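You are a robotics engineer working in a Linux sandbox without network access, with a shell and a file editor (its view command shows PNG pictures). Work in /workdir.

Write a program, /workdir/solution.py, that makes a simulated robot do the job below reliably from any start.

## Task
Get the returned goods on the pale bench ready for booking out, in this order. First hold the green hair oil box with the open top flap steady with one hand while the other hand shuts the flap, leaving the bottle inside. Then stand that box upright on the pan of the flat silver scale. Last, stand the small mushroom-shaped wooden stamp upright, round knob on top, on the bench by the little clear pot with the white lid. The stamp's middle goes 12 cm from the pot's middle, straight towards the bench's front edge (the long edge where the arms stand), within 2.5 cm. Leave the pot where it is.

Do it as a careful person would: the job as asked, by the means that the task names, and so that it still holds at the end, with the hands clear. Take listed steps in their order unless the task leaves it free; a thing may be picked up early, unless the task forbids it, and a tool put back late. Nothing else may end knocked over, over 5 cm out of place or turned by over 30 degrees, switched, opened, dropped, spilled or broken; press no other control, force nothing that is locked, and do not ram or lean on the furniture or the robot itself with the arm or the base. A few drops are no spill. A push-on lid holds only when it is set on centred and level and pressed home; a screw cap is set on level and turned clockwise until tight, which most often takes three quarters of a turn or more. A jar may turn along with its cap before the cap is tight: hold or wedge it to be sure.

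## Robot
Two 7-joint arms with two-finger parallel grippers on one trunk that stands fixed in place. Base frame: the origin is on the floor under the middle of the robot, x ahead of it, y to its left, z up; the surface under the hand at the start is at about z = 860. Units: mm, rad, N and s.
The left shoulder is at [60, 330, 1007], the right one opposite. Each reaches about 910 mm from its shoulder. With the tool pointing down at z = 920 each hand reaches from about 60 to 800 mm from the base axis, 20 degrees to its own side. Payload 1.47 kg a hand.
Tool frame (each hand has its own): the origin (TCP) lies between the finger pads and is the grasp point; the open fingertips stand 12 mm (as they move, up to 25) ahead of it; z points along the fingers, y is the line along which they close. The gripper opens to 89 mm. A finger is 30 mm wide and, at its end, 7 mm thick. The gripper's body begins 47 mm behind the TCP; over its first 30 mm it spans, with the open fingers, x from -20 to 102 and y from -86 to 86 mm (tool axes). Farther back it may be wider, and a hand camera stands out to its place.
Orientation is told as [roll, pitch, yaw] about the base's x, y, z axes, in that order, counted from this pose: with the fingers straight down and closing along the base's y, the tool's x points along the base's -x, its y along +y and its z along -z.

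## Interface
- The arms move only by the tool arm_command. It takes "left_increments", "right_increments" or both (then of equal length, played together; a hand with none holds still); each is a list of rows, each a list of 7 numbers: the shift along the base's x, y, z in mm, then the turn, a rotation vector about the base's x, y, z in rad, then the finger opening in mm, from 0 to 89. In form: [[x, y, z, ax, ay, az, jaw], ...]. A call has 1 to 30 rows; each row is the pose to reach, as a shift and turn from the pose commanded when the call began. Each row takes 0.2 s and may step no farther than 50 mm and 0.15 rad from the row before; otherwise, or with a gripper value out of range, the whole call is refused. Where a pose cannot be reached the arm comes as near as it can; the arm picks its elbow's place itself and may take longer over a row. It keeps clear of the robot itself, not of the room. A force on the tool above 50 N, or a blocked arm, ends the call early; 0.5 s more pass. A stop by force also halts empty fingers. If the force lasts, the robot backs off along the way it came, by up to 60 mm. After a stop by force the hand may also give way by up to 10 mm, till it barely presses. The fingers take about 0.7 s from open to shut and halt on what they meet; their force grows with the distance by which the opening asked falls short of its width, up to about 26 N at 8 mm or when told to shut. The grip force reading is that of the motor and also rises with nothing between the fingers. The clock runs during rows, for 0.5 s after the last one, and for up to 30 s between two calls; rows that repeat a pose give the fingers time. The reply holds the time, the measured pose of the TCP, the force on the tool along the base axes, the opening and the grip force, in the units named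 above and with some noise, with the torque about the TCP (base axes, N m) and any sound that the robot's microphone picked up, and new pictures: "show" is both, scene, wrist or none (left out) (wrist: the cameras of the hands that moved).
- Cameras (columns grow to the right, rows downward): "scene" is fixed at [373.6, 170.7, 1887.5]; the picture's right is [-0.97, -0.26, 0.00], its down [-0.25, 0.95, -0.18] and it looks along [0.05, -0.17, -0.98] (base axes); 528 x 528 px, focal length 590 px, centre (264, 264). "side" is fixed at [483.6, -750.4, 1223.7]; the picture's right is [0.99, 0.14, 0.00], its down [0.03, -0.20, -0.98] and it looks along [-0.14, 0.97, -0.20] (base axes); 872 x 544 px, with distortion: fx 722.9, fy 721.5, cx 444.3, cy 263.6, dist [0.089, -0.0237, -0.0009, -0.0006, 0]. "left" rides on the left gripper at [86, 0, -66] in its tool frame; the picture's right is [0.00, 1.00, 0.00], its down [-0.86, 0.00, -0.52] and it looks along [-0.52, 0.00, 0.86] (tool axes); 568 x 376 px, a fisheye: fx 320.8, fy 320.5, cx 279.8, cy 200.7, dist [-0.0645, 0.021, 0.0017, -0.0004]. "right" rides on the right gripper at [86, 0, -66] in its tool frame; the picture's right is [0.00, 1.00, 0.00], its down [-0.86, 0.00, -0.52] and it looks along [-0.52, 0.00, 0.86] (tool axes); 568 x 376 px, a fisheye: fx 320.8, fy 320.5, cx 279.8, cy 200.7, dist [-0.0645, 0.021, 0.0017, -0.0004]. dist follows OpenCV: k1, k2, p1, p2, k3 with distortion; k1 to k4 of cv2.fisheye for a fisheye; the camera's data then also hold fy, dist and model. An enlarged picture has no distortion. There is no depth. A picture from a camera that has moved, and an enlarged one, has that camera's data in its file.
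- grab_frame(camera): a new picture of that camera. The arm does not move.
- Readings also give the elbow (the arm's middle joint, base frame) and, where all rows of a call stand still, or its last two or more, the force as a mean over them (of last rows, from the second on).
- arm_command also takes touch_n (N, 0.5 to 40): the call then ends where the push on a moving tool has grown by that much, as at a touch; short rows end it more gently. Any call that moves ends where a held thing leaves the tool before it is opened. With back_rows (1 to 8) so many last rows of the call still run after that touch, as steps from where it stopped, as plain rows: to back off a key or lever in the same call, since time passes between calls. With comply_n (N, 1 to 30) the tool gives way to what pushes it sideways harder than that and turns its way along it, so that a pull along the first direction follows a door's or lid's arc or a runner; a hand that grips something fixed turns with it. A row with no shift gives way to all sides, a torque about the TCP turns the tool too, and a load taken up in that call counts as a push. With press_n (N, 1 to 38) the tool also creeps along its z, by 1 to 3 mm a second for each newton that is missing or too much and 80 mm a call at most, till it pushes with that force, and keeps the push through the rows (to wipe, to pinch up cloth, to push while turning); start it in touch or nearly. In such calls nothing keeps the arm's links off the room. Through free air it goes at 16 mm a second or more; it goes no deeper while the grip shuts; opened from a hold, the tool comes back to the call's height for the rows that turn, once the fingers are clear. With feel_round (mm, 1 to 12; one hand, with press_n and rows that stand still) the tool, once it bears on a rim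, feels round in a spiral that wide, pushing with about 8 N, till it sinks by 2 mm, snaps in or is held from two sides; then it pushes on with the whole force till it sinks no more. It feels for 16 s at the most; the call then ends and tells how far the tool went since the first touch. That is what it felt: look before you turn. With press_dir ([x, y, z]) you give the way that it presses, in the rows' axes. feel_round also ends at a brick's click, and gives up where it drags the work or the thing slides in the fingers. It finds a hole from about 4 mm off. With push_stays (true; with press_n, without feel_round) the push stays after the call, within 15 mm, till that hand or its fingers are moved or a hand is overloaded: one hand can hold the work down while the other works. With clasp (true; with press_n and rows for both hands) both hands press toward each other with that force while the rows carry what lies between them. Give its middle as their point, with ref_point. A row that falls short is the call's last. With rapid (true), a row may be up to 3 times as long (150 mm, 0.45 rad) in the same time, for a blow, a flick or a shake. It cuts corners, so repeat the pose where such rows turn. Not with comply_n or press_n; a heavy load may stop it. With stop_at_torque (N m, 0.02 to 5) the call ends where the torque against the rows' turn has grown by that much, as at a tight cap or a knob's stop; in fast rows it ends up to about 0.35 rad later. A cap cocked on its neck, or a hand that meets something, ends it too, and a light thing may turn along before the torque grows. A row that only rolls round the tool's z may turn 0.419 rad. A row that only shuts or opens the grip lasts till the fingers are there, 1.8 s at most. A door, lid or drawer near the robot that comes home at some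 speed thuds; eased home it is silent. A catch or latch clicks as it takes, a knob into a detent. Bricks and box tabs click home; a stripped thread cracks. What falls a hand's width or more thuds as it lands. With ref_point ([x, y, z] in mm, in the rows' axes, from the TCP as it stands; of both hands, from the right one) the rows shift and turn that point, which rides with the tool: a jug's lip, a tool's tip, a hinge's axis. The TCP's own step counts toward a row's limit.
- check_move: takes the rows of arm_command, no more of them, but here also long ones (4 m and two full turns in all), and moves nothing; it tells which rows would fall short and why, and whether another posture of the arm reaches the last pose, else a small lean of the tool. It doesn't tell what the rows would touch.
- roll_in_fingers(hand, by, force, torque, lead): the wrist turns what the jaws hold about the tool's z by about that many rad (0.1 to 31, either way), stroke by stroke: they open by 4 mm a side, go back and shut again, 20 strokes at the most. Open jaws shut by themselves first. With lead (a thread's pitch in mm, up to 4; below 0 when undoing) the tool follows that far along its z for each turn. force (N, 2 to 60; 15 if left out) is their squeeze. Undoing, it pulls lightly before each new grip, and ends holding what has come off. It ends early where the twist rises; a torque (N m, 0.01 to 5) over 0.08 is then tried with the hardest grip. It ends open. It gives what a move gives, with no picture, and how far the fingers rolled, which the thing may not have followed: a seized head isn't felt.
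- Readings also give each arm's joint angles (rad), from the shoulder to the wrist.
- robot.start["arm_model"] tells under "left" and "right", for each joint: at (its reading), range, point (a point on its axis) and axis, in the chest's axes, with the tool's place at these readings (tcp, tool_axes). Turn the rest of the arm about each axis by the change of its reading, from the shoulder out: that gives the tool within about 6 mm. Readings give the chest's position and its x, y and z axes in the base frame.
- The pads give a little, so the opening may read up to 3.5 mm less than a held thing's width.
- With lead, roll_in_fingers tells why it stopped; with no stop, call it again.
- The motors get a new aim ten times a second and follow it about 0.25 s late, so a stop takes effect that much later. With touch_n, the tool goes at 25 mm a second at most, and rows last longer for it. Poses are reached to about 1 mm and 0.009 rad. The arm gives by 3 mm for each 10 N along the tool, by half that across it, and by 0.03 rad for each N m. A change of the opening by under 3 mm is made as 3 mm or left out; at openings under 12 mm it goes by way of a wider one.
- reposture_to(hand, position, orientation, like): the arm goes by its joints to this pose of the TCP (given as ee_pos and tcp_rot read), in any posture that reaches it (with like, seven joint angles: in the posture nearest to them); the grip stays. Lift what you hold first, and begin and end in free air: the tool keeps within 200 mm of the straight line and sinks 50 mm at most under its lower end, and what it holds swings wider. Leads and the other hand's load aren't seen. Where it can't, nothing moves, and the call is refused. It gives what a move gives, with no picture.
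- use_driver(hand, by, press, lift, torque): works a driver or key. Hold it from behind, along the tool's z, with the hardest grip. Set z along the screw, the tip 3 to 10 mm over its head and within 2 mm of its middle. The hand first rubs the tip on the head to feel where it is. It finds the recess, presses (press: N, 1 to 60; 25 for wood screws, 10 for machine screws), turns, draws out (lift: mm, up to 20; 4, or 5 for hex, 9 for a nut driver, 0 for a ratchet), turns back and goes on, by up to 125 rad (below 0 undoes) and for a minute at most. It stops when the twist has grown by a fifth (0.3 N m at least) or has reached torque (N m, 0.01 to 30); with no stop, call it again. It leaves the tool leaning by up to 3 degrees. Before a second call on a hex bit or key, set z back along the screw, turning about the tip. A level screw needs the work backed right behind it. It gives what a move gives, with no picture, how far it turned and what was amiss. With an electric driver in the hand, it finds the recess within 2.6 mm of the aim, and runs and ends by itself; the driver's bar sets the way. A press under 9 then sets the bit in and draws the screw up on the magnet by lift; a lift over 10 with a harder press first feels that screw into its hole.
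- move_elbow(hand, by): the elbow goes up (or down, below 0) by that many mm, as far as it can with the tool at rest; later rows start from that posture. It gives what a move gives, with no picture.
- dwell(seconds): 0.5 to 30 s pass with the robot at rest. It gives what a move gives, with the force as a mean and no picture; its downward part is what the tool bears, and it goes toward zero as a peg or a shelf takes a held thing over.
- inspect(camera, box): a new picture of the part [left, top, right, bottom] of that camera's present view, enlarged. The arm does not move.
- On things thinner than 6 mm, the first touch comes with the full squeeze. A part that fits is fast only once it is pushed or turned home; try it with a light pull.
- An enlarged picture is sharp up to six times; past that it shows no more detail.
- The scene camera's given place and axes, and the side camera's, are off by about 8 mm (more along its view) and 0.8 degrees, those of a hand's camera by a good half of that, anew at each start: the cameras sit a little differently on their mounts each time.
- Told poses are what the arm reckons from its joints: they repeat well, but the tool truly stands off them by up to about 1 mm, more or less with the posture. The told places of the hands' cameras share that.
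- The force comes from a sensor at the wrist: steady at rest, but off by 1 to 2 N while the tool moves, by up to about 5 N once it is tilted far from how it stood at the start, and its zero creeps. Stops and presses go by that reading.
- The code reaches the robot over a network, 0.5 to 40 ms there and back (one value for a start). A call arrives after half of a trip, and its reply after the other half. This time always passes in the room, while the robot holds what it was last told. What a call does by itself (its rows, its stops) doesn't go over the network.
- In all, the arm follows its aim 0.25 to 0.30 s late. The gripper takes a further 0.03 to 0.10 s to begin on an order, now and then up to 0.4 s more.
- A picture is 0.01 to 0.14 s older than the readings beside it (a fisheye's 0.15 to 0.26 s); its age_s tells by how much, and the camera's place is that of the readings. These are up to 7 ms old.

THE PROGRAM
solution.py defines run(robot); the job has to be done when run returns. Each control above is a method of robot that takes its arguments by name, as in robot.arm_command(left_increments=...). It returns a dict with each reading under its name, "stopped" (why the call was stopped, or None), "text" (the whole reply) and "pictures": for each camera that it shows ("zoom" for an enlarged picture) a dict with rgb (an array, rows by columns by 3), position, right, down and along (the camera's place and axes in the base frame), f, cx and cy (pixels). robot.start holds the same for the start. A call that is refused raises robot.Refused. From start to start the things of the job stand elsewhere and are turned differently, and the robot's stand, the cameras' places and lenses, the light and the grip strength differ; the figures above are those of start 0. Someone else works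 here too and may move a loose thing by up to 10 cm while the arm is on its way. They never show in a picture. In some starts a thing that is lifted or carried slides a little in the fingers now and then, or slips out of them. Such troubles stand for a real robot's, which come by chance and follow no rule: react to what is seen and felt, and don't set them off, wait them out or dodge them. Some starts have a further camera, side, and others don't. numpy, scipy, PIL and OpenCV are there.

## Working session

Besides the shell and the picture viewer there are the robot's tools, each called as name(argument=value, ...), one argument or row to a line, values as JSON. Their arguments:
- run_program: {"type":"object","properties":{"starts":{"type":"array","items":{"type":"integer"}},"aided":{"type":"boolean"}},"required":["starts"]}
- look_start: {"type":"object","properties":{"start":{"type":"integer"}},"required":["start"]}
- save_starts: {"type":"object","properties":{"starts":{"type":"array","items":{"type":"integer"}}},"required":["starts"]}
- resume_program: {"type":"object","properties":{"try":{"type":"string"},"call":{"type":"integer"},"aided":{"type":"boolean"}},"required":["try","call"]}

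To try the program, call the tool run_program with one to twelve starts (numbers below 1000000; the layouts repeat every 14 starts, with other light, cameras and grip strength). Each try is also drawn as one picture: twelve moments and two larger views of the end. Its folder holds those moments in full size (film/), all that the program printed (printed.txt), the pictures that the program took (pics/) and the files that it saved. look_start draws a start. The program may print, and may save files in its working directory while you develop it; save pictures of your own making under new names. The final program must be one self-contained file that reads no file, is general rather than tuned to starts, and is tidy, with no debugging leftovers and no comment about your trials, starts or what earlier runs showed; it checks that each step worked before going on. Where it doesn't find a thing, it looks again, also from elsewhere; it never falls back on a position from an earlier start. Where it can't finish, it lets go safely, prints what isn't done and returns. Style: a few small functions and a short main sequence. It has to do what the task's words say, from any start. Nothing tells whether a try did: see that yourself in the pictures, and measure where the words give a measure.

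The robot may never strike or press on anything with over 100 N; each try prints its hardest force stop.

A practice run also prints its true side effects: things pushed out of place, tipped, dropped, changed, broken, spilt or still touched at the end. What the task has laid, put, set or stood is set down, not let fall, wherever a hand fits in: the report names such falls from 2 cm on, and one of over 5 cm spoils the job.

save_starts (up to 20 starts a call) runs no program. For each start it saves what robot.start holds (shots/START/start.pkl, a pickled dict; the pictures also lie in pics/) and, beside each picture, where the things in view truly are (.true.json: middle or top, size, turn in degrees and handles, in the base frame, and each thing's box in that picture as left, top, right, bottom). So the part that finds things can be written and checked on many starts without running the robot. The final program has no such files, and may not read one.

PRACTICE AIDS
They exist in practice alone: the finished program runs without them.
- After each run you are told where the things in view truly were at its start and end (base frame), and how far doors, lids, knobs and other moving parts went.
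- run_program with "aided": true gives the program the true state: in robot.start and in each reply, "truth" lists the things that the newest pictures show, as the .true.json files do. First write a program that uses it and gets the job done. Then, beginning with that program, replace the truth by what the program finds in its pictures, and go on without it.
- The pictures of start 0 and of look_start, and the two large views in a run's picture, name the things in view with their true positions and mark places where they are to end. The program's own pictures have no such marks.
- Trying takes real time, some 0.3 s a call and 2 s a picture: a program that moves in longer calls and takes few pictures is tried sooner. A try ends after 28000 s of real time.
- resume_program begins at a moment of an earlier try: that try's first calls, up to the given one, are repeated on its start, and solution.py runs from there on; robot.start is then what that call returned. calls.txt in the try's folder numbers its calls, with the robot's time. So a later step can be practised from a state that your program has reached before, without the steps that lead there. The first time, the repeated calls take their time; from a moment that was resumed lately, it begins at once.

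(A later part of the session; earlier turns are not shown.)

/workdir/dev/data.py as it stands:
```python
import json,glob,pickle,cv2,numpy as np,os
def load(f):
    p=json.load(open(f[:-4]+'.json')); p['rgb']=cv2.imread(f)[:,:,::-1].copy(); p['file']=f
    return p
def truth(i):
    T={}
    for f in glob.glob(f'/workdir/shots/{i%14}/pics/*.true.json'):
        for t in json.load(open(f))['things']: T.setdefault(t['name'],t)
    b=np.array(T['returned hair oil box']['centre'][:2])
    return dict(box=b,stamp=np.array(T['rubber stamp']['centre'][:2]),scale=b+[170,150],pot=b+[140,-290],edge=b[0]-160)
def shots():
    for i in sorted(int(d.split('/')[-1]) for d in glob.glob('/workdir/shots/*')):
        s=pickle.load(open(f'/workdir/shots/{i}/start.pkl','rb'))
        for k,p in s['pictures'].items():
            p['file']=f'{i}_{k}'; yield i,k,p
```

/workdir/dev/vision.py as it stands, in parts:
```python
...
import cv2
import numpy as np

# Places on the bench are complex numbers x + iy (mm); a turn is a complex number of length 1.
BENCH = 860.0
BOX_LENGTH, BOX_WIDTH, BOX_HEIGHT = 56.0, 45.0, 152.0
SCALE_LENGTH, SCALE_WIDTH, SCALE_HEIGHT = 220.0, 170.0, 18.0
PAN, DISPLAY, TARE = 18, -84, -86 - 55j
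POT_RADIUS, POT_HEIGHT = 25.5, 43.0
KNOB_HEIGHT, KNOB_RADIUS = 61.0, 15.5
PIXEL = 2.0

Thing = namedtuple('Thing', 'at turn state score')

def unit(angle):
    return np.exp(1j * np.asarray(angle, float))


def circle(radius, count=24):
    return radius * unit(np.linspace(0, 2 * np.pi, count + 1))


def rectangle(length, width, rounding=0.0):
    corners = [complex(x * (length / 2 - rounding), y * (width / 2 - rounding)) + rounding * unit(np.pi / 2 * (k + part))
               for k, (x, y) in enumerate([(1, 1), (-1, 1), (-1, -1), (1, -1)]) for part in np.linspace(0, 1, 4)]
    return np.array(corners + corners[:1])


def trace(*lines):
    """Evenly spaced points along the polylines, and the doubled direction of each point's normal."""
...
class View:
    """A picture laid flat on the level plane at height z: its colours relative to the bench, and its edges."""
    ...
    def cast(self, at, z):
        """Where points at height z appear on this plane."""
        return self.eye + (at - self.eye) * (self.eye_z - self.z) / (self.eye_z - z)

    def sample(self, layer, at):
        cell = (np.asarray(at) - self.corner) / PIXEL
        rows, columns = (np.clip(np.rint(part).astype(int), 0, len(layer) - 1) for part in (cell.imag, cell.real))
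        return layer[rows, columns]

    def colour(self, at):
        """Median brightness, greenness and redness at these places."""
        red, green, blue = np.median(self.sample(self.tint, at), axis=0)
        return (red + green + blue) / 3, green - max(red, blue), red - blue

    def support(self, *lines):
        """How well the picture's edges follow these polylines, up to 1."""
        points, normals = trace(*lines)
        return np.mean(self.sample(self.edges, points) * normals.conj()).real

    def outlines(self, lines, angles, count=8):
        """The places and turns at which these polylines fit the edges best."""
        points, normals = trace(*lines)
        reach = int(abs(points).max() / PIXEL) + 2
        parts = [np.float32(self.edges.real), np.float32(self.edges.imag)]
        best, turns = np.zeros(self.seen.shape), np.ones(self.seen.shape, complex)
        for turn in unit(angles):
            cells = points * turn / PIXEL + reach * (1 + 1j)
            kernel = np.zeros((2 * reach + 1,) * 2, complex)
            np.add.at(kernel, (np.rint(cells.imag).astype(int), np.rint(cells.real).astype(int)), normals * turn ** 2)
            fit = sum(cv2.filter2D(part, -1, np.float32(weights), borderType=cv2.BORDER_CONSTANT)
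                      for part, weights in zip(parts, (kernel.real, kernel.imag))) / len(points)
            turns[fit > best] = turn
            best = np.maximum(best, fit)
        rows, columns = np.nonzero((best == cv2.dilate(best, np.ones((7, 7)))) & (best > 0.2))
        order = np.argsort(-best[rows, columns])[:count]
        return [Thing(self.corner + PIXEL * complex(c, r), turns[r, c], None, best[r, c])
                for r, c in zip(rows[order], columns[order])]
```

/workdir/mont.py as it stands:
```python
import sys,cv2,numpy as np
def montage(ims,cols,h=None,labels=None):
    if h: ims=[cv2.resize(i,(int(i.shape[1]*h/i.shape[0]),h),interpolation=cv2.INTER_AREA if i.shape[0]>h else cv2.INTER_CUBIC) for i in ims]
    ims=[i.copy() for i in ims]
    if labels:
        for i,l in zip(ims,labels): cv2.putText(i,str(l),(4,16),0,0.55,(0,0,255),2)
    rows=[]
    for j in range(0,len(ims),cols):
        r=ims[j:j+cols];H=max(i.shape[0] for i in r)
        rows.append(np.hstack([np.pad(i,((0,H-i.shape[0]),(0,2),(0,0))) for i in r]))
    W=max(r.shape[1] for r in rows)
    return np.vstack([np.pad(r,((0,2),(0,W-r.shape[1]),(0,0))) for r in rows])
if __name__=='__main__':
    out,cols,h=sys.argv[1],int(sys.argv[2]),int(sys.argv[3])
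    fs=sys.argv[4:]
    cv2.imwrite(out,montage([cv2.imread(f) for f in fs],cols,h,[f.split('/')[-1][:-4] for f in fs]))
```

```bash
cd /workdir && python3 - <<'E'
s=open('dev/vision.py').read()
s=s.replace("import numpy as np\n","import numpy as np\nfrom scipy.spatial.transform import Rotation\n")
s=s.replace("Thing = namedtuple('Thing', 'at turn state score')","Thing = namedtuple('Thing', 'at turn score state floor', defaults=(None, BENCH))")
s=s.replace("turns[r, c], None, best[r, c])","turns[r, c], best[r, c])")
s+='''

def best_of(things, least):
    return max((thing for thing in things if thing.score > least), key=lambda thing: thing.score, default=None)


def flap_outline(view, box, angle):
    """The free edges of the flap, opened by this angle, as they appear in the view."""
    out, up = 1j * (BOX_WIDTH / 2 - BOX_WIDTH * np.cos(angle)), BOX_WIDTH * np.sin(angle)
    corners = np.array([1j * BOX_WIDTH / 2, out, out, 1j * BOX_WIDTH / 2]) + np.array([-1, -1, 1, 1]) * BOX_LENGTH / 2
    return view.cast(box.at + box.turn * corners, view.z + 1 + np.array([0, up, up, 0]))


def find_box(pic, centre, radius, floors=(BENCH, BENCH + SCALE_HEIGHT)):
    """The box by its top: dark round a bright cap when open, green when shut. An open one's hinge is at 1j * turn."""
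    found = []
    for floor in floors:
        view = View(pic, floor + BOX_HEIGHT, centre, radius)
        for box in view.outlines([rectangle(BOX_LENGTH, BOX_WIDTH)], np.radians(np.arange(-90, 90, 3)), 60):
            inside = box.at + box.turn * trace(rectangle(BOX_LENGTH - 10, BOX_WIDTH - 10))[0]
            light, green, _ = view.colour(inside)
            cap, _, gold = view.colour(view.cast(box.at + circle(6), view.z - 8))
            if light < -0.8 and cap > light + 0.5 and (gold > 0.25 or cap > 0):
                box = max(box, box._replace(turn=-box.turn), key=lambda way: max(
                    view.support(flap_outline(view, way, angle)) for angle in np.radians(np.arange(70, 125, 2))))
                found.append(box._replace(state='open', floor=floor))
            elif -0.9 < light < 0.3 and green > 0.06:
                found.append(box._replace(state='shut', floor=floor))
    return best_of(found, 0.45)


def find_scale(pic, centre, radius):
    """The scale by its outline; the display and the tare button mark its near end."""
    view = View(pic, BENCH + SCALE_HEIGHT, centre, radius + SCALE_LENGTH / 2)
    found = []
    for scale in view.outlines([rectangle(SCALE_LENGTH, SCALE_WIDTH, 22)], np.radians(np.arange(-90, 90, 1.5)), 4):
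        marks = {turn: view.support(scale.at + turn * (DISPLAY + rectangle(26, 60)), scale.at + turn * (TARE + circle(9)))
                 for turn in (scale.turn, -scale.turn)}
        turn = max(marks, key=marks.get)
        if marks[turn] > 0.2:
            found.append(scale._replace(turn=turn))
    return best_of(found, 0.4)


def find_pot(pic, centre, radius):
    """The pot by its round white lid."""
    view = View(pic, BENCH + POT_HEIGHT, centre, radius)
    found = []
    for pot in view.outlines([circle(POT_RADIUS)], [0]):
        light, _, red = view.colour(pot.at + circle(POT_RADIUS / 2))
        if light > -0.15 and abs(red) < 0.2:
            found.append(pot)
    return best_of(found, 0.65)


def stamp_parts(tipping):
    """Base, neck and knob of a stamp tipped over by this rotation vector, as (places, heights) about its knob."""
    def rings(*levels):
        return [(z, point) for z, radius in levels for point in circle(radius, 12)]
    parts = ([(z, point) for z in (3, 18) for point in rectangle(30, 60)], rings((18, 8), (42, 7)),
             rings((42, 7), (54, 13.5), (62, KNOB_RADIUS), (70, 13.5), (76, 7)))
    parts = [Rotation.from_rotvec(tipping).apply([(point.real, point.imag, z - KNOB_HEIGHT) for z, point in part])
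             for part in parts]
    knob = BENCH + (KNOB_RADIUS if any(tipping) else KNOB_HEIGHT)
    return [(part[:, 0] + 1j * part[:, 1], part[:, 2] + knob) for part in parts]


def fit_stamp(view, blob, parts, turn):
    """Lay a stamp's shadow over a blob of the view; gives the knob's place and how well the two overlap."""
    def middle(mask):
        rows, columns = np.nonzero(mask)
        return PIXEL * np.mean(columns + 1j * rows) if len(rows) else 0

    left, top, width, height = cv2.boundingRect(blob)
    blob = np.pad(blob[top:top + height, left:left + width], 30)
    corner = view.corner + PIXEL * complex(left - 30, top - 30)
    at = corner + middle(blob)
    for _ in range(3):
        shadow = np.zeros_like(blob)
        for places, heights in parts:
            cells = (view.cast(at + turn * places, heights) - corner) / PIXEL
            cv2.fillConvexPoly(shadow, cv2.convexHull(np.int32(16 * np.c_[cells.real, cells.imag])), 1, shift=4)
        at += middle(blob) - middle(shadow)
    return Thing(at, turn, (shadow & blob).sum() / (shadow | blob).sum())


def find_stamp(pic, centre, radius):
    """The stamp by its colour and shape, upright or lying; a lying one's knob points along turn."""
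    view = View(pic, BENCH + 20, centre, radius)
    red, green, blue = np.moveaxis(view.tint, 2, 0)
    wood = np.uint8((red - green > 0.15) & (red - green < 0.6) & (green - blue > 0.12))
    count, labels, sizes, _ = cv2.connectedComponentsWithStats(wood)
    on_end = (Rotation.from_rotvec([1.92, 0, 0]).as_rotvec())
    postures = [('upright', stamp_parts([0, 0, 0]), 1), ('lying', stamp_parts([0, np.pi / 2, 0]), 1),
                ('lying', stamp_parts(on_end), 1j)]
    found = []
    for label in range(1, count):
        if 1200 < sizes[label, cv2.CC_STAT_AREA] * PIXEL ** 2 < 5500:
            blob = np.uint8(labels == label)
            found += [fit_stamp(view, blob, parts, turn * way)._replace(state=state, turn=turn)
                      for state, parts, way in postures for turn in unit(np.radians(np.arange(0, 360, 8)))]
    return best_of(found, 0.7)


def find_edge(pic, centre, radius):
    """The bench's front edge, a long step from dark to pale ahead of the robot; turn points out over it."""
    view = View(pic, BENCH, centre, radius)
    light = np.where(view.seen, view.tint.mean(2), np.nan)
    turns, offsets = unit(np.radians(np.arange(-40, 41))), np.arange(150, 450, 3)
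    lines = offsets[:, None] + 1j * np.arange(-350, 351, 10)
    inside, outside = (view.sample(light, turns[:, None, None] * (lines + side)) for side in (4, -4))
    fit = np.mean((abs(inside) < 0.4) & (inside - outside > 0.2), axis=2)
    turn, offset = np.unravel_index(fit.argmax(), fit.shape)
    return best_of([Thing(turns[turn] * offsets[offset], -turns[turn], fit.max())], 0.45)
'''
open('dev/vision.py','w').write(s)
E
cat > dev/t_shots.py <<'E'
import sys,time; sys.path[:0]=['/workdir/dev','/workdir']
from data import *; from vision import *
C=lambda p:complex(*p)
def rep(c,t):
    if not c: return '   --------------      '
    e=c.at-t
    return f"{'BAD' if abs(e)>35 else '   '}{c.score:.2f} {e.real:3.0f},{e.imag:3.0f},{np.degrees(np.angle(c.turn)):4.0f} {(c.state or ' ')[0]}{'^' if c.floor>861 else ' '}"
lo,hi=map(int,sys.argv[1:3])
for i,k,p in shots():
    if k=='side' or not lo<=i<hi: continue
    T=truth(i); t0=time.process_time()
    r=[rep(f(p,550+50j,420),C(T[n])) for n,f in (('box',find_box),('scale',find_scale),('pot',find_pot),('stamp',find_stamp))]
    print('%2d'%i,k[0],'|'.join(r),rep(find_edge(p,550+50j,420),T['edge']),'%.0f'%(time.process_time()-t0))
E
(python3 dev/t_shots.py 0 10 > /tmp/o1 2>&1 &  python3 dev/t_shots.py 10 20 > /tmp/o2 2>&1; wait); cat /tmp/o1 /tmp/o2 | tr -s ' '
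```

```text
 0 s 0.68 8, 12,-180 o | 0.95 12, 10, 0 | 0.91 6, 8, 0 | 0.85 11, 8, 0 u 0.56 -1, 0,-180 4
 0 r 0.70 4, 2,-180 o | -------------- | 0.88 2, -4, 0 | 0.70 11, -1, -24 u 1.00 -13, 0,-180 4
 0 l 0.49 -2, 2, 0 o | 0.75 -6, 0, 0 | 0.91 -4, 0, 0 | -------------- 0.96 -13, 0,-180 4
 1 s 0.52 0,-20, 0 o | 0.68 2,-24, 0 | 0.95 -2,-20, 0 | 0.85 -2,-21,-176 u 0.96 -9, -5, 179 4
 1 r BAD0.56 172,304, -9 s^| 0.45 4, 2, -2 | 0.87 4, -2, 0 | 0.74 13, 4, 168 u 1.00 -9, 0,-180 4
 1 l 0.62 -6, 4, 0 o | 0.84 -6, 4, 0 | 0.90 -6, 12, 0 | -------------- 1.00 -9, 0,-180 4
 2 s 0.57 2, 12, 0 o | 0.70 6, 10, 0 | 0.96 0, 14, 0 | 0.88 -0, 11, 0 u 1.00 -6, 0,-180 4
 2 r BAD0.62 168,268, -9 s^| -------------- | 0.93 6, 0, 0 | -------------- 1.00 -6, 0,-180 4
 2 l 0.67 -6, 8, 0 o | 0.80 -4, 6, 0 | 0.92 -4, 10, 0 | -------------- 1.00 -15, 0,-180 4
 3 s 0.58 2, -2, 0 o^| 0.68 -4, 2, 0 | 0.94 -2, 6, 0 | 0.84 -5, 6, 0 u 0.70 -13, 0,-180 3
 3 r 0.67 2, 2, 0 o | -------------- | 0.92 -2, 0, 0 | 0.74 4, 0, 160 u -------------- 4
 3 l 0.51 2, 4, 0 o | 0.65 2, 2, 0 | 0.92 2, 8, 0 | -------------- 0.89 -4, 0,-180 4
 4 s 0.56 4, -2, -3 o^| -------------- | 0.91 -6, 2, 0 | 0.82 -8, -3, 176 u 1.00 -15, 0,-180 4
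 4 r BAD0.55 156,266, -18 s^| -------------- | 0.92 -4, 10, 0 | -------------- 1.00 -9, 0,-180 4
 4 l 0.48 -4, 0, 3 o | 0.79 -4, 0, 0 | 0.88 2, -4, 0 | -------------- 0.92 -15, 0,-180 4
 5 s 0.57 -10,-12,-180 o | 0.75 -14,-14, 0 | 0.93 -10,-12, 0 | 0.82 -12,-11,-176 u 0.87 -18, 0,-180 4
 5 r BAD0.60 162,296, -9 s^| 0.51 -4, -6, 0 | 0.91 0, -4, 0 | -------------- 1.00 -12, 0,-180 4
 5 l BAD0.52 220,206, 3 s | 0.78 2, -2, 0 | 0.83 10,-12, 0 | -------------- 0.79 -6, 0,-180 4
 6 s 0.63 2, 0,-180 o | 0.73 4, 0, 0 | 0.92 2, -4, 0 | 0.87 3, -3, 176 u 1.00 -10, 0,-180 4
 6 r 0.60 0, 2, 0 o | -------------- | 0.92 -2, 2, 0 | 0.71 2, 2,-176 u 1.00 -10, 0,-180 4
 6 l 0.52 -2, 2, 0 o | 0.75 -4, 0, 0 | 0.95 -2, 2, 0 | 0.72 2, -1,-168 u 0.99 -10, 0,-180 4
 7 s 0.78 10, 10, 0 o | 0.90 14, 14, 0 | 0.92 16, 8, 0 | 0.90 16, 12, 176 u 0.59 3, 0,-180 4
 7 r BAD0.65 170,276, -9 s | -------------- | 0.91 -8, 4, 0 | -------------- 1.00 -12, 0,-180 4
 7 l 0.59 -8, 2, 0 o | 0.81 -8, 0, 0 | 0.90 -8, 4, 0 | -------------- 1.00 -15, 0,-180 4
 8 s 0.54 10, 6, -3 o | -------------- | -------------- | 0.84 2, 5,-176 u 0.99 3, 0,-180 4
 8 r BAD0.55 172,292, -9 s^| 0.46 4, 8, 0 | 0.92 -4, 4, 0 | -------------- 1.00 -12, -5, 179 5
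 8 l 0.68 -4, -2, 0 o | 0.83 -2, -2, 0 | 0.89 -2, -2, 0 | -------------- 0.90 -9, 0,-180 4
 9 s 0.78 -2, -6, 0 o | 0.80 -2, -4, 0 | 0.93 2, -8, 0 | 0.88 3, -2, 0 u -------------- 4
 9 r BAD0.56 170,248, -9 s^| -------------- | 0.94 -2, 0, 0 | -------------- -------------- 4
 9 l 0.58 4, -6, 0 o | 0.74 4, -4, 0 | 0.86 4,-10, 0 | -------------- 0.82 -10, 0,-180 4
10 s 0.69 -4, -2, 0 o | 0.83 -4, 0, 0 | 0.90 -4, -2, 0 | 0.90 -2, -2, 0 u 1.00 -16, 0,-180 4
10 r BAD0.63 164,268, -9 s | -------------- | 0.92 -2, 2, 0 | -------------- 0.93 -7, 0,-180 4
10 l 0.50 -4, 6, 0 o | 0.86 -8, 8, 0 | 0.91 -8, 10, 0 | -------------- 0.93 -16, 0,-180 4
11 s 0.53 -10, 10, 177 o | 0.72 -12, 8, 0 | 0.87 -10, 10, 0 | 0.82 -10, 9,-176 u 0.97 -19, 0,-180 4
11 r 0.64 8, 0, 0 o | -------------- | 0.91 8, -4, 0 | -------------- 0.59 -1, 0,-180 4
11 l 0.54 -2, 4, 3 o | 0.64 2, 4, 0 | 0.84 2, 4, 0 | -------------- 1.00 -7, 0,-180 4
12 s 0.53 4, -6,-180 o | 0.58 4, -8, 0 | 0.91 0, -2, 0 | 0.83 -0, -6, 0 u 0.66 -6, 0,-180 4
12 r BAD0.58 188,276, -9 s^| -------------- | 0.87 6, -8, 0 | -------------- 0.96 -3, -5, 179 4
12 l 0.65 2, 2, 0 o | 0.70 -2, 4, 0 | 0.92 0, 4, 0 |BAD0.70 52, -3, -8 l 1.00 -12, 0,-180 4
13 s 0.60 4, 8, 0 o | 0.93 4, 8, 0 | 0.89 4, 10, 0 | 0.82 5, 10, -8 u 0.48 -7, 0,-180 4
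13 r 0.86 2, 6,-180 o |BAD0.44 44, 10,-180 | 0.89 6, -2, 0 | 0.76 10, 6, -8 u -------------- 4
13 l 0.46 -8, 10, 0 s^| 0.82 -2, -4, 0 | 0.89 -2,-10, 0 | 0.73 3, -6,-160 u -------------- 4
14 s 0.59 -6, -8, 0 o | -------------- | 0.87 -6, -4, 0 | 0.85 -10, -7, 0 u 0.92 -16, 0,-180 4
14 r 0.69 8, 0, 0 o | -------------- | 0.93 8, 0, 0 | 0.72 14, 2, -16 u 0.92 -1, 4,-179 4
14 l 0.57 8, -8, 0 o | 0.68 8, -6, 2 | 0.85 12,-12, 0 | 0.71 19,-10, 16 u 0.96 -1, 0,-180 4
15 s 0.62 16, -4, 0 o | 0.86 14, -4, 0 | 0.93 16, -2, 0 | 0.87 14, -2, 0 u 1.00 9, 0,-180 4
15 r BAD0.64 180,266, -9 s^| -------------- | 0.89 12, -2, 0 | 0.75 19, 1, -16 u 1.00 6, 0,-180 4
15 l 0.50 0, -2, 0 o | 0.74 2, -4, 0 | 0.87 2, -8, 0 | 0.72 9, -5, 0 u 0.97 -12, 0,-180 4
16 s 0.61 6,-14, 0 o | 0.66 8,-18, 0 | 0.91 2,-14, 0 | 0.83 5,-16, 176 u 0.97 -3, 0,-180 4
16 r 0.58 0, -2,-180 o | 0.53 0, -4, 0 | 0.90 0, 0, 0 | -------------- 1.00 -6, 0,-180 4
16 l 0.66 -4, 2,-180 o | 0.70 -4, 4, 2 | 0.93 -2, 4, 0 | -------------- 1.00 -9, 0,-180 4
17 s 0.85 4, 12, 0 o | 0.63 8, 16, -2 | 0.85 6, 6, 0 | 0.88 10, 12, 176 u 0.69 -13, 0,-180 4
17 r 0.72 -2, -2, 0 o | -------------- | 0.91 -2, -4, 0 | 0.71 -2, -3, 160 u 0.51 -10, 0,-180 4
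17 l 0.46 -4, 2, 0 o | 0.66 -8, 2, 0 | 0.93 -8, 8, 0 | -------------- 1.00 -13, 0,-180 4
18 s 0.63 -8, -2,-177 o | 0.84 -6, -8, 0 | 0.91 -8, -8, 0 | 0.87 -8, -8, 176 u 1.00 -18, -5, 179 4
18 r BAD0.59 166,316, -9 s^| 0.55 -10, 2, 0 | 0.93 -4, 4, 0 | -------------- 1.00 -15, 0,-180 4
18 l 0.61 8, 4,-180 o | 0.69 8, 6, 2 | 0.88 10, 2, 0 | -------------- 1.00 -3, 0,-180 4
19 s 0.74 -6, -6,-180 o | 0.93 -6, -6, 0 | 0.92 -6, -6, 0 | 0.89 -5, -5, 176 u 1.00 -18, 0,-180 5
19 r BAD0.55 172,298, -9 s^| 0.47 0,-12, -2 | 0.87 -2, -6, 0 | -------------- 1.00 -9, 0,-180 4
19 l 0.57 -10, 2, 0 o | 0.66 -10, 0, 0 | 0.89 -12, 4, 0 | -------------- 0.99 -15, 0,-180 4
```

```bash
cd /workdir && cat > dev/arm.py <<'E'


class Failure(Exception):
    """The job cannot go on."""


def pose(at, z, heading, lean):
    """A hand's pose: its fingers lean forward from straight down towards the heading, with the camera in front."""
    return np.array([at.real, at.imag, z, heading, lean])


def between(start, poses, step, turn):
    """The poses in straight steps no longer than step (mm) and turn (rad)."""
    rows = []
    for end in poses:
        change = end - start
        count = int(max(np.linalg.norm(change[:3]) / step, np.linalg.norm(change[3:]) / turn)) + 1
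        rows += list(np.linspace(start, end, count + 1)[1:])
        start = end
    return rows


def attitude(pose):
    return Rotation.from_euler('yz', [pose[4], pose[3] - np.pi])


class Arm:
    """One arm, steered by poses."""

    def __init__(self, robot, name):
        self.robot, self.name, self.reply = robot, name, robot.start
        self.side = 1 if name == 'left' else -1
        self.shoulder = complex(SHOULDER.real, self.side * SHOULDER.imag)
        self.jaw = WIDE
        self.take_up_pose([self.read('tcp_rot')[2] - self.side * np.pi, 0])

    def read(self, reading):
        return self.reply[f'{self.name}_{reading}']

    def take_up_pose(self, angles):
        self.pose = np.r_[self.read('ee_pos'), angles]
        self.attitude = Rotation.from_euler('xyz', self.read('tcp_rot'))

    @property
    def at(self):
        return complex(*self.pose[:2])

    def bearing(self, at):
        return np.angle(at - self.shoulder)

    def increments(self, rows):
        back = self.attitude.inv()
        return {f'{self.name}_increments': [
            np.r_[(row - self.pose)[:3], (attitude(row) * back).as_rotvec(), self.jaw].tolist() for row in rows]}

    def reaches(self, *poses):
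        return 'short' not in self.robot.check_move(**self.increments(between(self.pose, poses, 500, 1.2)))['text']

    def play(self, rows, **options):
        """Run the rows; False if something stopped them."""
        for first in range(0, len(rows), 30):
            batch = rows[first:first + 30]
            self.reply = self.robot.arm_command(**self.increments(batch), **options)
            self.pose, self.attitude = batch[-1], attitude(batch[-1])
            if self.reply['stopped'] or np.linalg.norm(self.pose[:3] - self.read('ee_pos')) > 15:
                self.take_up_pose(batch[-1][3:])
                self.pose[3:] = min(batch, key=lambda row: (attitude(row) * self.attitude.inv()).magnitude())[3:]
                return False
        return True

    def move(self, *poses, step=40):
        if not self.play(between(self.pose, poses, step, 0.12)):
            raise Failure(f'the {self.name} arm was stopped on its way')

    def feel(self, *poses, force=3, step=5):
        """Move gently; False if the hand touched something or lost its load first."""
        return self.play(between(self.pose, poses, step, 0.08), touch_n=force)

    def height(self, z):
        return pose(self.at, z, *self.pose[3:])

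    def grip(self, opening):
        """Set the fingers; gives the opening at which they came to rest."""
        self.jaw = opening
        self.play([self.pose])
        return self.read('width')

    def load(self):
        """The downward pull on the hand at rest."""
        self.play([self.pose] * 2)
        return -self.read('mean force')[2]

    def picture(self):
        self.play([self.pose], show='wrist')
        return self.reply['pictures'][self.name]

    def release(self):
        """Ease the grip first, so that the opening fingers drag nothing along."""
        self.grip(min(self.read('width') + 4, WIDE))
        self.grip(min(self.jaw + 25, WIDE))

    def rise(self):
        """Come up to where the hand clears everything on the bench."""
        if self.pose[2] < CLEAR - 1:
            if self.pose[4] > 1.1:
                self.move(pose(self.at - 100 * unit(self.pose[3]), self.pose[2] + 25, *self.pose[3:]), step=20)
            self.move(self.height(CLEAR), step=30)

    def park(self):
        self.rise()
        self.jaw = WIDE
        home = pose(complex(350, self.side * 290), 1200, -self.side * 0.2, LOOK_DOWN)
        if not np.allclose(home, self.pose):
            self.move(home)

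    def hover(self, at, z=CLEAR, heading=None):
        """Aim the camera at a place on the bench, from straight above it if that is in reach."""
        self.rise()
        self.jaw = WIDE
        heading = self.bearing(at) if heading is None else heading
        for lean in LOOK_DOWN + np.array([0, 0.15, 0.3, 0.45]):
            camera = CAMERA * unit(lean)
            back = camera.real + (z + camera.imag - BENCH) * np.tan(lean - LOOK_DOWN)
            aim = pose(at - back * unit(heading), z, heading, lean)
            if self.reaches(aim):
                return self.move(aim)
        raise Failure(f'the {self.name} hand cannot reach far enough to look')
E
cat > dev/consts.py <<'E'

SHOULDER = 60 + 330j
WIDE = 89.0
CLEAR = 1120.0
CAMERA = 86 + 66j
LOOK_DOWN = 0.545
E
cat > dev/shim.py <<'E'


# ---- development shim
import pickle, json
LOG = open('log.txt', 'w')
def log(*a): print(*a, file=LOG, flush=True)
TRUTH = {}
def _note(r):
    for t in r.get('truth', []):
        o = TRUTH.get(t['name'])
        k = lambda t: (t.get('centre', t.get('top')), t.get('yaw'), t.get('tilt'), t.get('now'))
        if o and k(o) != k(t) and t['name'] != 'hair oil flask': log('      *', t['name'], k(t))
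        TRUTH[t['name']] = t
_play = Arm.play
def play(s, rows, **kw):
    ok = _play(s, rows, **kw); n = s.reply; h = s.name
    log(h[0], n['clock'], rows[-1].round(2).tolist(), 'j', round(s.jaw), 'at', n[h + '_ee_pos'], 'F', n.get(h + '_mean force', n[h + '_force']), 'w', n[h + '_width'], n[h + '_grasp_force'], kw or '', '' if ok else 'STOP ' + str(n['stopped'])[:90], n.get('heard') or '')
    _note(n)
    return ok
Arm.play = play
E
cat > dev/exp1.py <<'E'
def run(robot):
    _note(robot.start)
    L, R = Arm(robot, 'left'), Arm(robot, 'right')
    xy = lambda n: complex(*TRUTH[n].get('centre', TRUTH[n].get('top'))[:2])
    shots = []
    def snap(arm, tag):
        p = dict(arm.picture()); p['tag'] = tag; p['truth'] = dict(TRUTH); shots.append(p); log('SNAP', tag, TRUTH['hair oil box flap']['now'])
    try:
        R.park(); L.park()
        b = xy('returned hair oil box'); e = 1j; h = np.pi / 2
        L.hover(b + 170 + 150j, 1150); snap(L, 'scale')
        L.hover(b + 20 - 15j); snap(L, 'open')
        L.hover(b); snap(L, 'open')
        R.move(pose(b - 200 * e, 1130, h, 1.31), pose(b - 130 * e, 975, h, 1.31), pose(b - 60 * e, 930, h, 1.31)); snap(L, 'open')
        R.move(pose(b - 8 * e, 925, h, 1.31), step=20); R.grip(50); snap(L, 'open')
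        L.jaw = 0
        for stop in (70, 40, 15):
            L.move(pose(b + e * 58, 1130, 0, 0), pose(b + e * 58, 1062, 0, 0), step=20)
            L.move(*[pose(b + e * (22.5 - 33 * np.cos(a) + 8), 1013 + 33 * np.sin(a) + 24.5, 0, 0) for a in np.radians([100, 85, 70, 55, 40, 25, 15]) if a >= np.radians(stop) - .01], step=8)
            L.picture(); log('pushed', stop, TRUTH['hair oil box flap']['now'])
            L.hover(b); snap(L, 'part%d' % stop); L.load(); L.load(); snap(L, 'part%d' % stop); L.jaw = 0
        L.move(pose(b + e * 58, 1130, 0, 0), pose(b + e * 58, 1062, 0, 0), step=20)
        L.move(*[pose(b + e * (22.5 - 33 * np.cos(a) + 8), 1013 + 33 * np.sin(a) + 24.5, 0, 0) for a in np.radians([100, 85, 70, 55, 40, 25])], pose(b - 10 * e, 1047, 0, 0), step=8)
        L.feel(L.height(1025), force=7, step=2)
        L.hover(b); snap(L, 'shut')
        R.release(); R.park(); snap(L, 'shut')
        L.move(pose(b, 1120, 0, 0), pose(b, 1060, 0, 0)); snap(L, 'shut'); L.park()
        s = xy('rubber stamp'); pot = b + 140 - 290j
        R.hover(pot - 60); snap(R, 'pot')
        R.hover(s); snap(R, 'stamp')
        hd = R.bearing(s)
        for lean in (0.545, 0.65, 0.75, 0.85): log('reach', lean, [int(R.reaches(pose(s, 1120, hd + d, lean), pose(s, 918, hd + d, lean))) for d in (-.6, -.3, 0, .3, .6)], [int(R.reaches(pose(s, 1000, hd + d, lean), pose(s, 918, hd + d, lean))) for d in (-.6, -.3, 0, .3, .6)])
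        R.jaw = 65; R.move(pose(s, 1100, hd, 0.75), pose(s, 975, hd, 0.75)); snap(R, 'stamp')
        if s.imag < 100:
            R.jaw = 0; R.move(pose(s + 45, 975, hd, .6)); R.move(pose(s + 45, 945, hd, .6)); R.move(pose(s - 35, 945, hd, .6), step=10)
            R.hover(s - 40); snap(R, 'lying'); log(TRUTH['rubber stamp'])
            R.hover(s - 10 + 30j); snap(R, 'lying')
        R.park(); p = dict(robot.grab_frame(camera='scene')['pictures']['scene']); p['tag'] = 'scene'; p['truth'] = dict(TRUTH); shots.append(p)
    finally:
        pickle.dump(shots, open('shots.pkl', 'wb'))
E
cat > build.sh <<'E'
#!/bin/bash
cd /workdir/dev && cat "$@" > ../solution.py
E
chmod +x build.sh; ./build.sh vision.py consts.py arm.py shim.py exp1.py
```

```text
(no output)
```

run_program(
  starts=[120,121,122],
  aided=true,
)

```text
start 120: the program ran to its end; ended at 118 s after 123 calls; force stops 0; side effects: stamp tipped; picture: runs/013_start120/film.png
truly, at the start (base frame, mm): returned hair oil box middle [460.0, 150.0, 936.0], turned 0.0 degrees; hair oil box flap middle [460.0, 176.0, 1037.0], turned to 100.0 degrees (shut 0.0, open 160.0); check scale pan top [648.0, 300.0, 878.0], turned -90.0 degrees; rubber stamp middle [712.0, 79.0, 899.0], turned -90.0 degrees; bench front strip top [420.0, 0.0, 860.0], turned -90.0 degrees; hair oil flask middle [460.0, 150.0, 933.0], turned 0.0 degrees; sample pot lid middle [600.0, -140.0, 897.0], turned -90.0 degrees; sample pot middle [600.0, -140.0, 880.0], turned -90.0 degrees
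truly, at the end (base frame, mm): returned hair oil box middle [460.0, 150.0, 936.0], turned 0.0 degrees; hair oil box flap middle [460.0, 148.0, 1012.0], turned to -0.0 degrees (shut 0.0, open 160.0); check scale pan top [648.0, 300.0, 878.0], turned -90.0 degrees; rubber stamp middle [666.0, 79.0, 876.0], turned -90.0 degrees; bench front strip top [420.0, 0.0, 860.0], turned -90.0 degrees; hair oil flask middle [460.0, 150.0, 933.0], turned 0.0 degrees; check scale tare button middle [544.0, 245.0, 879.0], slid to -0.0 (shut 0.0, open 2.0); sample pot lid middle [600.0, -140.0, 897.0], turned -90.0 degrees; check scale middle [630.0, 300.0, 869.0], turned -90.0 degrees; sample pot middle [600.0, -140.0, 880.0], turned -90.0 degrees
truly, parts that move: hair oil box flap turns from 0 (shut) to 160 (open) degrees: 100 at the start, -0 to 100 on the way, -0 at the end; check scale tare button slides from 0 (shut) to 2 (open) mm: -0 at the start, -0 to -0 on the way, -0 at the end; green print key slides from 0 (shut) to 4 (open) mm: -0 at the start, -0 to -0 on the way, -0 at the end; ticket station power switch turns from -8 (shut) to 8 (open) degrees: 8 at the start, 8 to 8 on the way, 8 at the end; ticket roll lid turns from 0 (shut) to 105 (open) degrees: -0 at the start, -0 to -0 on the way, -0 at the end; copper brown shampoo bottle pump slides from 0 (shut) to 8 (open) mm: -0 at the start, -0 to -0 on the way, -0 at the end; slate blue tester bottle pump slides from 0 (shut) to 8 (open) mm: -0 at the start, -0 to -0 on the way, -0 at the end

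start 121: the program crashed; ended at 102 s after 111 calls; force stops 0; side effects: none; picture: runs/013_start121/film.png
truly, at the start (base frame, mm): returned hair oil box middle [410.0, 100.0, 936.0], turned 0.0 degrees; hair oil box flap middle [410.0, 126.0, 1037.0], turned to 100.0 degrees (shut 0.0, open 160.0); check scale pan top [598.0, 250.0, 878.0], turned -90.0 degrees; rubber stamp middle [720.0, 208.0, 899.0], turned -90.0 degrees; bench front strip top [370.0, -50.0, 860.0], turned -90.0 degrees; hair oil flask middle [410.0, 100.0, 933.0], turned 0.0 degrees; check scale tare button middle [494.0, 195.0, 879.0], slid to -0.0 (shut 0.0, open 2.0); sample pot lid middle [550.0, -190.0, 897.0], turned -90.0 degrees; sample pot middle [550.0, -190.0, 880.0], turned -90.0 degrees
truly, at the end (base frame, mm): returned hair oil box middle [410.0, 100.0, 936.0], turned 0.0 degrees; hair oil box flap middle [410.0, 98.0, 1012.0], turned to -0.0 degrees (shut 0.0, open 160.0); check scale pan top [598.0, 250.0, 878.0], turned -90.0 degrees; rubber stamp middle [720.0, 208.0, 899.0], turned -90.0 degrees; bench front strip top [370.0, -50.0, 860.0], turned -90.0 degrees; green print key middle [765.0, 308.0, 933.0], slid to -0.0 (shut 0.0, open 4.0); ticket roll lid middle [839.0, 331.0, 970.0], turned to -0.0 degrees (shut 0.0, open 105.0); ticket station power switch middle [764.0, 363.0, 932.0], turned to 8.0 degrees (shut -8.0, open 8.0); check scale middle [580.0, 250.0, 869.0], turned -90.0 degrees; price ticket station plug middle [958.0, 190.0, 945.0], turned -90.0 degrees; ink pad middle [870.0, 80.0, 868.0], turned -90.0 degrees; check scale tare button middle [494.0, 195.0, 879.0], slid to -0.0 (shut 0.0, open 2.0); price ticket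 station middle [821.0, 391.0, 955.0], turned -90.0 degrees; price ticket station cord middle [934.0, 233.0, 874.0]; hair oil flask middle [410.0, 100.0, 933.0], turned 0.0 degrees; slate blue tester bottle pump middle [887.0, -90.0, 1054.0], slid to -0.0 (shut 0.0, open 8.0)
truly, parts that move: hair oil box flap turns from 0 (shut) to 160 (open) degrees: 100 at the start, -0 to 100 on the way, -0 at the end; check scale tare button slides from 0 (shut) to 2 (open) mm: -0 at the start, -0 to -0 on the way, -0 at the end; green print key slides from 0 (shut) to 4 (open) mm: -0 at the start, -0 to -0 on the way, -0 at the end; ticket station power switch turns from -8 (shut) to 8 (open) degrees: 8 at the start, 8 to 8 on the way, 8 at the end; ticket roll lid turns from 0 (shut) to 105 (open) degrees: -0 at the start, -0 to -0 on the way, -0 at the end; copper brown shampoo bottle pump slides from 0 (shut) to 8 (open) mm: -0 at the start, -0 to -0 on the way, -0 at the end; slate blue tester bottle pump slides from 0 (shut) to 8 (open) mm: -0 at the start, -0 to -0 on the way, -0 at the end
Traceback (most recent call last):
  File "solution.py", line 416, in run
    R.jaw = 65; R.move(pose(s, 1100, hd, 0.75), pose(s, 975, hd, 0.75)); snap(R, 'stamp')
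                ~~~~~~^^^^^^^^^^^^^^^^^^^^^^^^^^^^^^^^^^^^^^^^^^^^^^^^^
  File "solution.py", line 309, in move
    raise Failure(f'the {self.name} arm was stopped on its way')
<run_path>.Failure: the right arm was stopped on its way

start 122: the program ran to its end; ended at 108 s after 114 calls; force stops 0; side effects: none; picture: runs/013_start122/film.png
truly, at the start (base frame, mm): returned hair oil box middle [410.0, 150.0, 936.0], turned 0.0 degrees; hair oil box flap middle [410.0, 176.0, 1037.0], turned to 100.0 degrees (shut 0.0, open 160.0); check scale pan top [598.0, 300.0, 878.0], turned -90.0 degrees; rubber stamp middle [703.0, 107.0, 899.0], turned -90.0 degrees; bench front strip top [370.0, 0.0, 860.0], turned -90.0 degrees; hair oil flask middle [410.0, 150.0, 933.0], turned 0.0 degrees; check scale tare button middle [494.0, 245.0, 879.0], slid to -0.0 (shut 0.0, open 2.0); sample pot lid middle [550.0, -140.0, 897.0], turned -90.0 degrees; sample pot middle [550.0, -140.0, 880.0], turned -90.0 degrees
truly, at the end (base frame, mm): returned hair oil box middle [410.0, 150.0, 936.0], turned 0.0 degrees; hair oil box flap middle [410.0, 148.0, 1012.0], turned to -0.0 degrees (shut 0.0, open 160.0); check scale pan top [598.0, 300.0, 878.0], turned -90.0 degrees; rubber stamp middle [703.0, 107.0, 899.0], turned -90.0 degrees; bench front strip top [370.0, 0.0, 860.0], turned -90.0 degrees; check scale tare button middle [494.0, 245.0, 879.0], slid to -0.0 (shut 0.0, open 2.0); sample pot lid middle [550.0, -140.0, 897.0], turned -90.0 degrees; check scale middle [580.0, 300.0, 869.0], turned -90.0 degrees; sample pot middle [550.0, -140.0, 880.0], turned -90.0 degrees; return slip card middle [440.0, 550.0, 860.0], turned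 -90.0 degrees; orange conditioner tube middle [660.0, -489.0, 963.0], turned -90.0 degrees; old yellow offer ticket middle [580.0, 470.0, 860.0], turned -102.0 degrees
truly, parts that move: hair oil box flap turns from 0 (shut) to 160 (open) degrees: 100 at the start, -0 to 100 on the way, -0 at the end; check scale tare button slides from 0 (shut) to 2 (open) mm: -0 at the start, -0 to -0 on the way, -0 at the end; green print key slides from 0 (shut) to 4 (open) mm: -0 at the start, -0 to -0 on the way, -0 at the end; ticket station power switch turns from -8 (shut) to 8 (open) degrees: 8 at the start, 8 to 8 on the way, 8 at the end; ticket roll lid turns from 0 (shut) to 105 (open) degrees: -0 at the start, -0 to -0 on the way, -0 at the end; copper brown shampoo bottle pump slides from 0 (shut) to 8 (open) mm: -0 at the start, -0 to -0 on the way, -0 at the end; slate blue tester bottle pump slides from 0 (shut) to 8 (open) mm: -0 at the start, -0 to -0 on the way, -0 at the end
```

```bash
cd /workdir && grep -E "SNAP|pushed|reach|STOP|'name'" runs/013_start120/log.txt | cut -c1-220; grep -E "reach|STOP" runs/013_start12[12]/log.txt | cut -c17-220; tail -2 runs/013_start121/log.txt; python3 - <<'E'
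import pickle,cv2,sys
sys.path.insert(0,'/workdir')
from mont import montage
S=pickle.load(open('runs/013_start120/shots.pkl','rb'))
S=[S[i] for i in (0,2,3,5,7,9,11,13,14,16,17,18)]
cv2.imwrite('v/m.png',montage([p['rgb'][:,:,::-1] for p in S],4,280,[p['tag'] for p in S]))
E
```

```text
SNAP scale 100.0
SNAP open 100.0
SNAP open 100.0
SNAP open 100.0
SNAP open 100.0
pushed 70 65.9
SNAP part70 65.9
SNAP part70 65.9
pushed 40 41.7
SNAP part40 41.7
SNAP part40 41.7
pushed 15 15.8
SNAP part15 15.7
SNAP part15 15.7
l 73.4 [460.0, 140.0, 1025.0, 0.0, 0.0] j 0 at [460.2, 140.2, 1037.3] F [-0.5, 0.0, 1.4] w 0.0 22.6 {'touch_n': 7} STOP stopped in row 9 (left hand): the force on the tool changed by as much as was asked; the c thud
SNAP shut -0.0
SNAP shut -0.0
SNAP shut -0.0
SNAP pot -0.0
SNAP stamp -0.0
reach 0.545 [0, 1, 1, 1, 0] [1, 1, 1, 1, 1]
reach 0.65 [1, 1, 1, 1, 1] [1, 1, 1, 1, 1]
reach 0.75 [1, 1, 1, 1, 1] [1, 1, 1, 1, 1]
reach 0.85 [1, 1, 1, 1, 1] [1, 1, 1, 1, 1]
SNAP stamp -0.0
SNAP lying -0.0
{'name': 'rubber stamp', 'centre': [666.0, 79.0, 876.0], 'size': [62.0, 32.0, 78.0], 'yaw': -90.0, 'tilt': 89, 'foot_top_z': [859.0, 892.0], 'handles': [[644.0, 79.0, 876.0]]}
SNAP lying -0.0
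1/log.txt:l 74.3 [410.0, 90.0, 1025.0, 0.0, 0.0] j 0 at [409.8, 89.9, 1037.6] F [-0.4, 0.2, 1.2] w 0.0 22.1 {'touch_n': 7} STOP stopped in row 9 (left hand): the force on the tool changed by as much as wa
1/log.txt:reach 0.545 [0, 0, 0, 0, 0] [0, 0, 0, 0, 0]
1/log.txt:reach 0.65 [0, 0, 0, 0, 0] [0, 0, 0, 0, 0]
1/log.txt:reach 0.75 [0, 0, 0, 0, 0] [0, 1, 1, 1, 0]
1/log.txt:reach 0.85 [0, 0, 0, 0, 0] [0, 1, 1, 1, 0]
1/log.txt:r 102.1 [720.0, 208.0, 975.0, 0.68, 0.75] j 65 at [701.5, 194.5, 1104.9] F [-0.7, 1.0, -0.1] w 64.8 0.1  STOP None 
2/log.txt:l 73.4 [410.0, 140.0, 1025.0, 0.0, 0.0] j 0 at [410.2, 140.3, 1037.4] F [-0.5, 0.5, 0.9] w 0.0 19.5 {'touch_n': 7} STOP stopped in row 9 (left hand): the force on the tool changed by as much as 
2/log.txt:reach 0.545 [0, 0, 1, 0, 0] [1, 1, 1, 1, 1]
2/log.txt:reach 0.65 [1, 1, 1, 1, 1] [1, 1, 1, 1, 1]
2/log.txt:reach 0.75 [1, 1, 1, 1, 1] [1, 1, 1, 1, 1]
2/log.txt:reach 0.85 [1, 1, 1, 1, 1] [1, 1, 1, 1, 1]
reach 0.85 [0, 0, 0, 0, 0] [0, 1, 1, 1, 0]
r 102.1 [720.0, 208.0, 975.0, 0.68, 0.75] j 65 at [701.5, 194.5, 1104.9] F [-0.7, 1.0, -0.1] w 64.8 0.1  STOP None 
```

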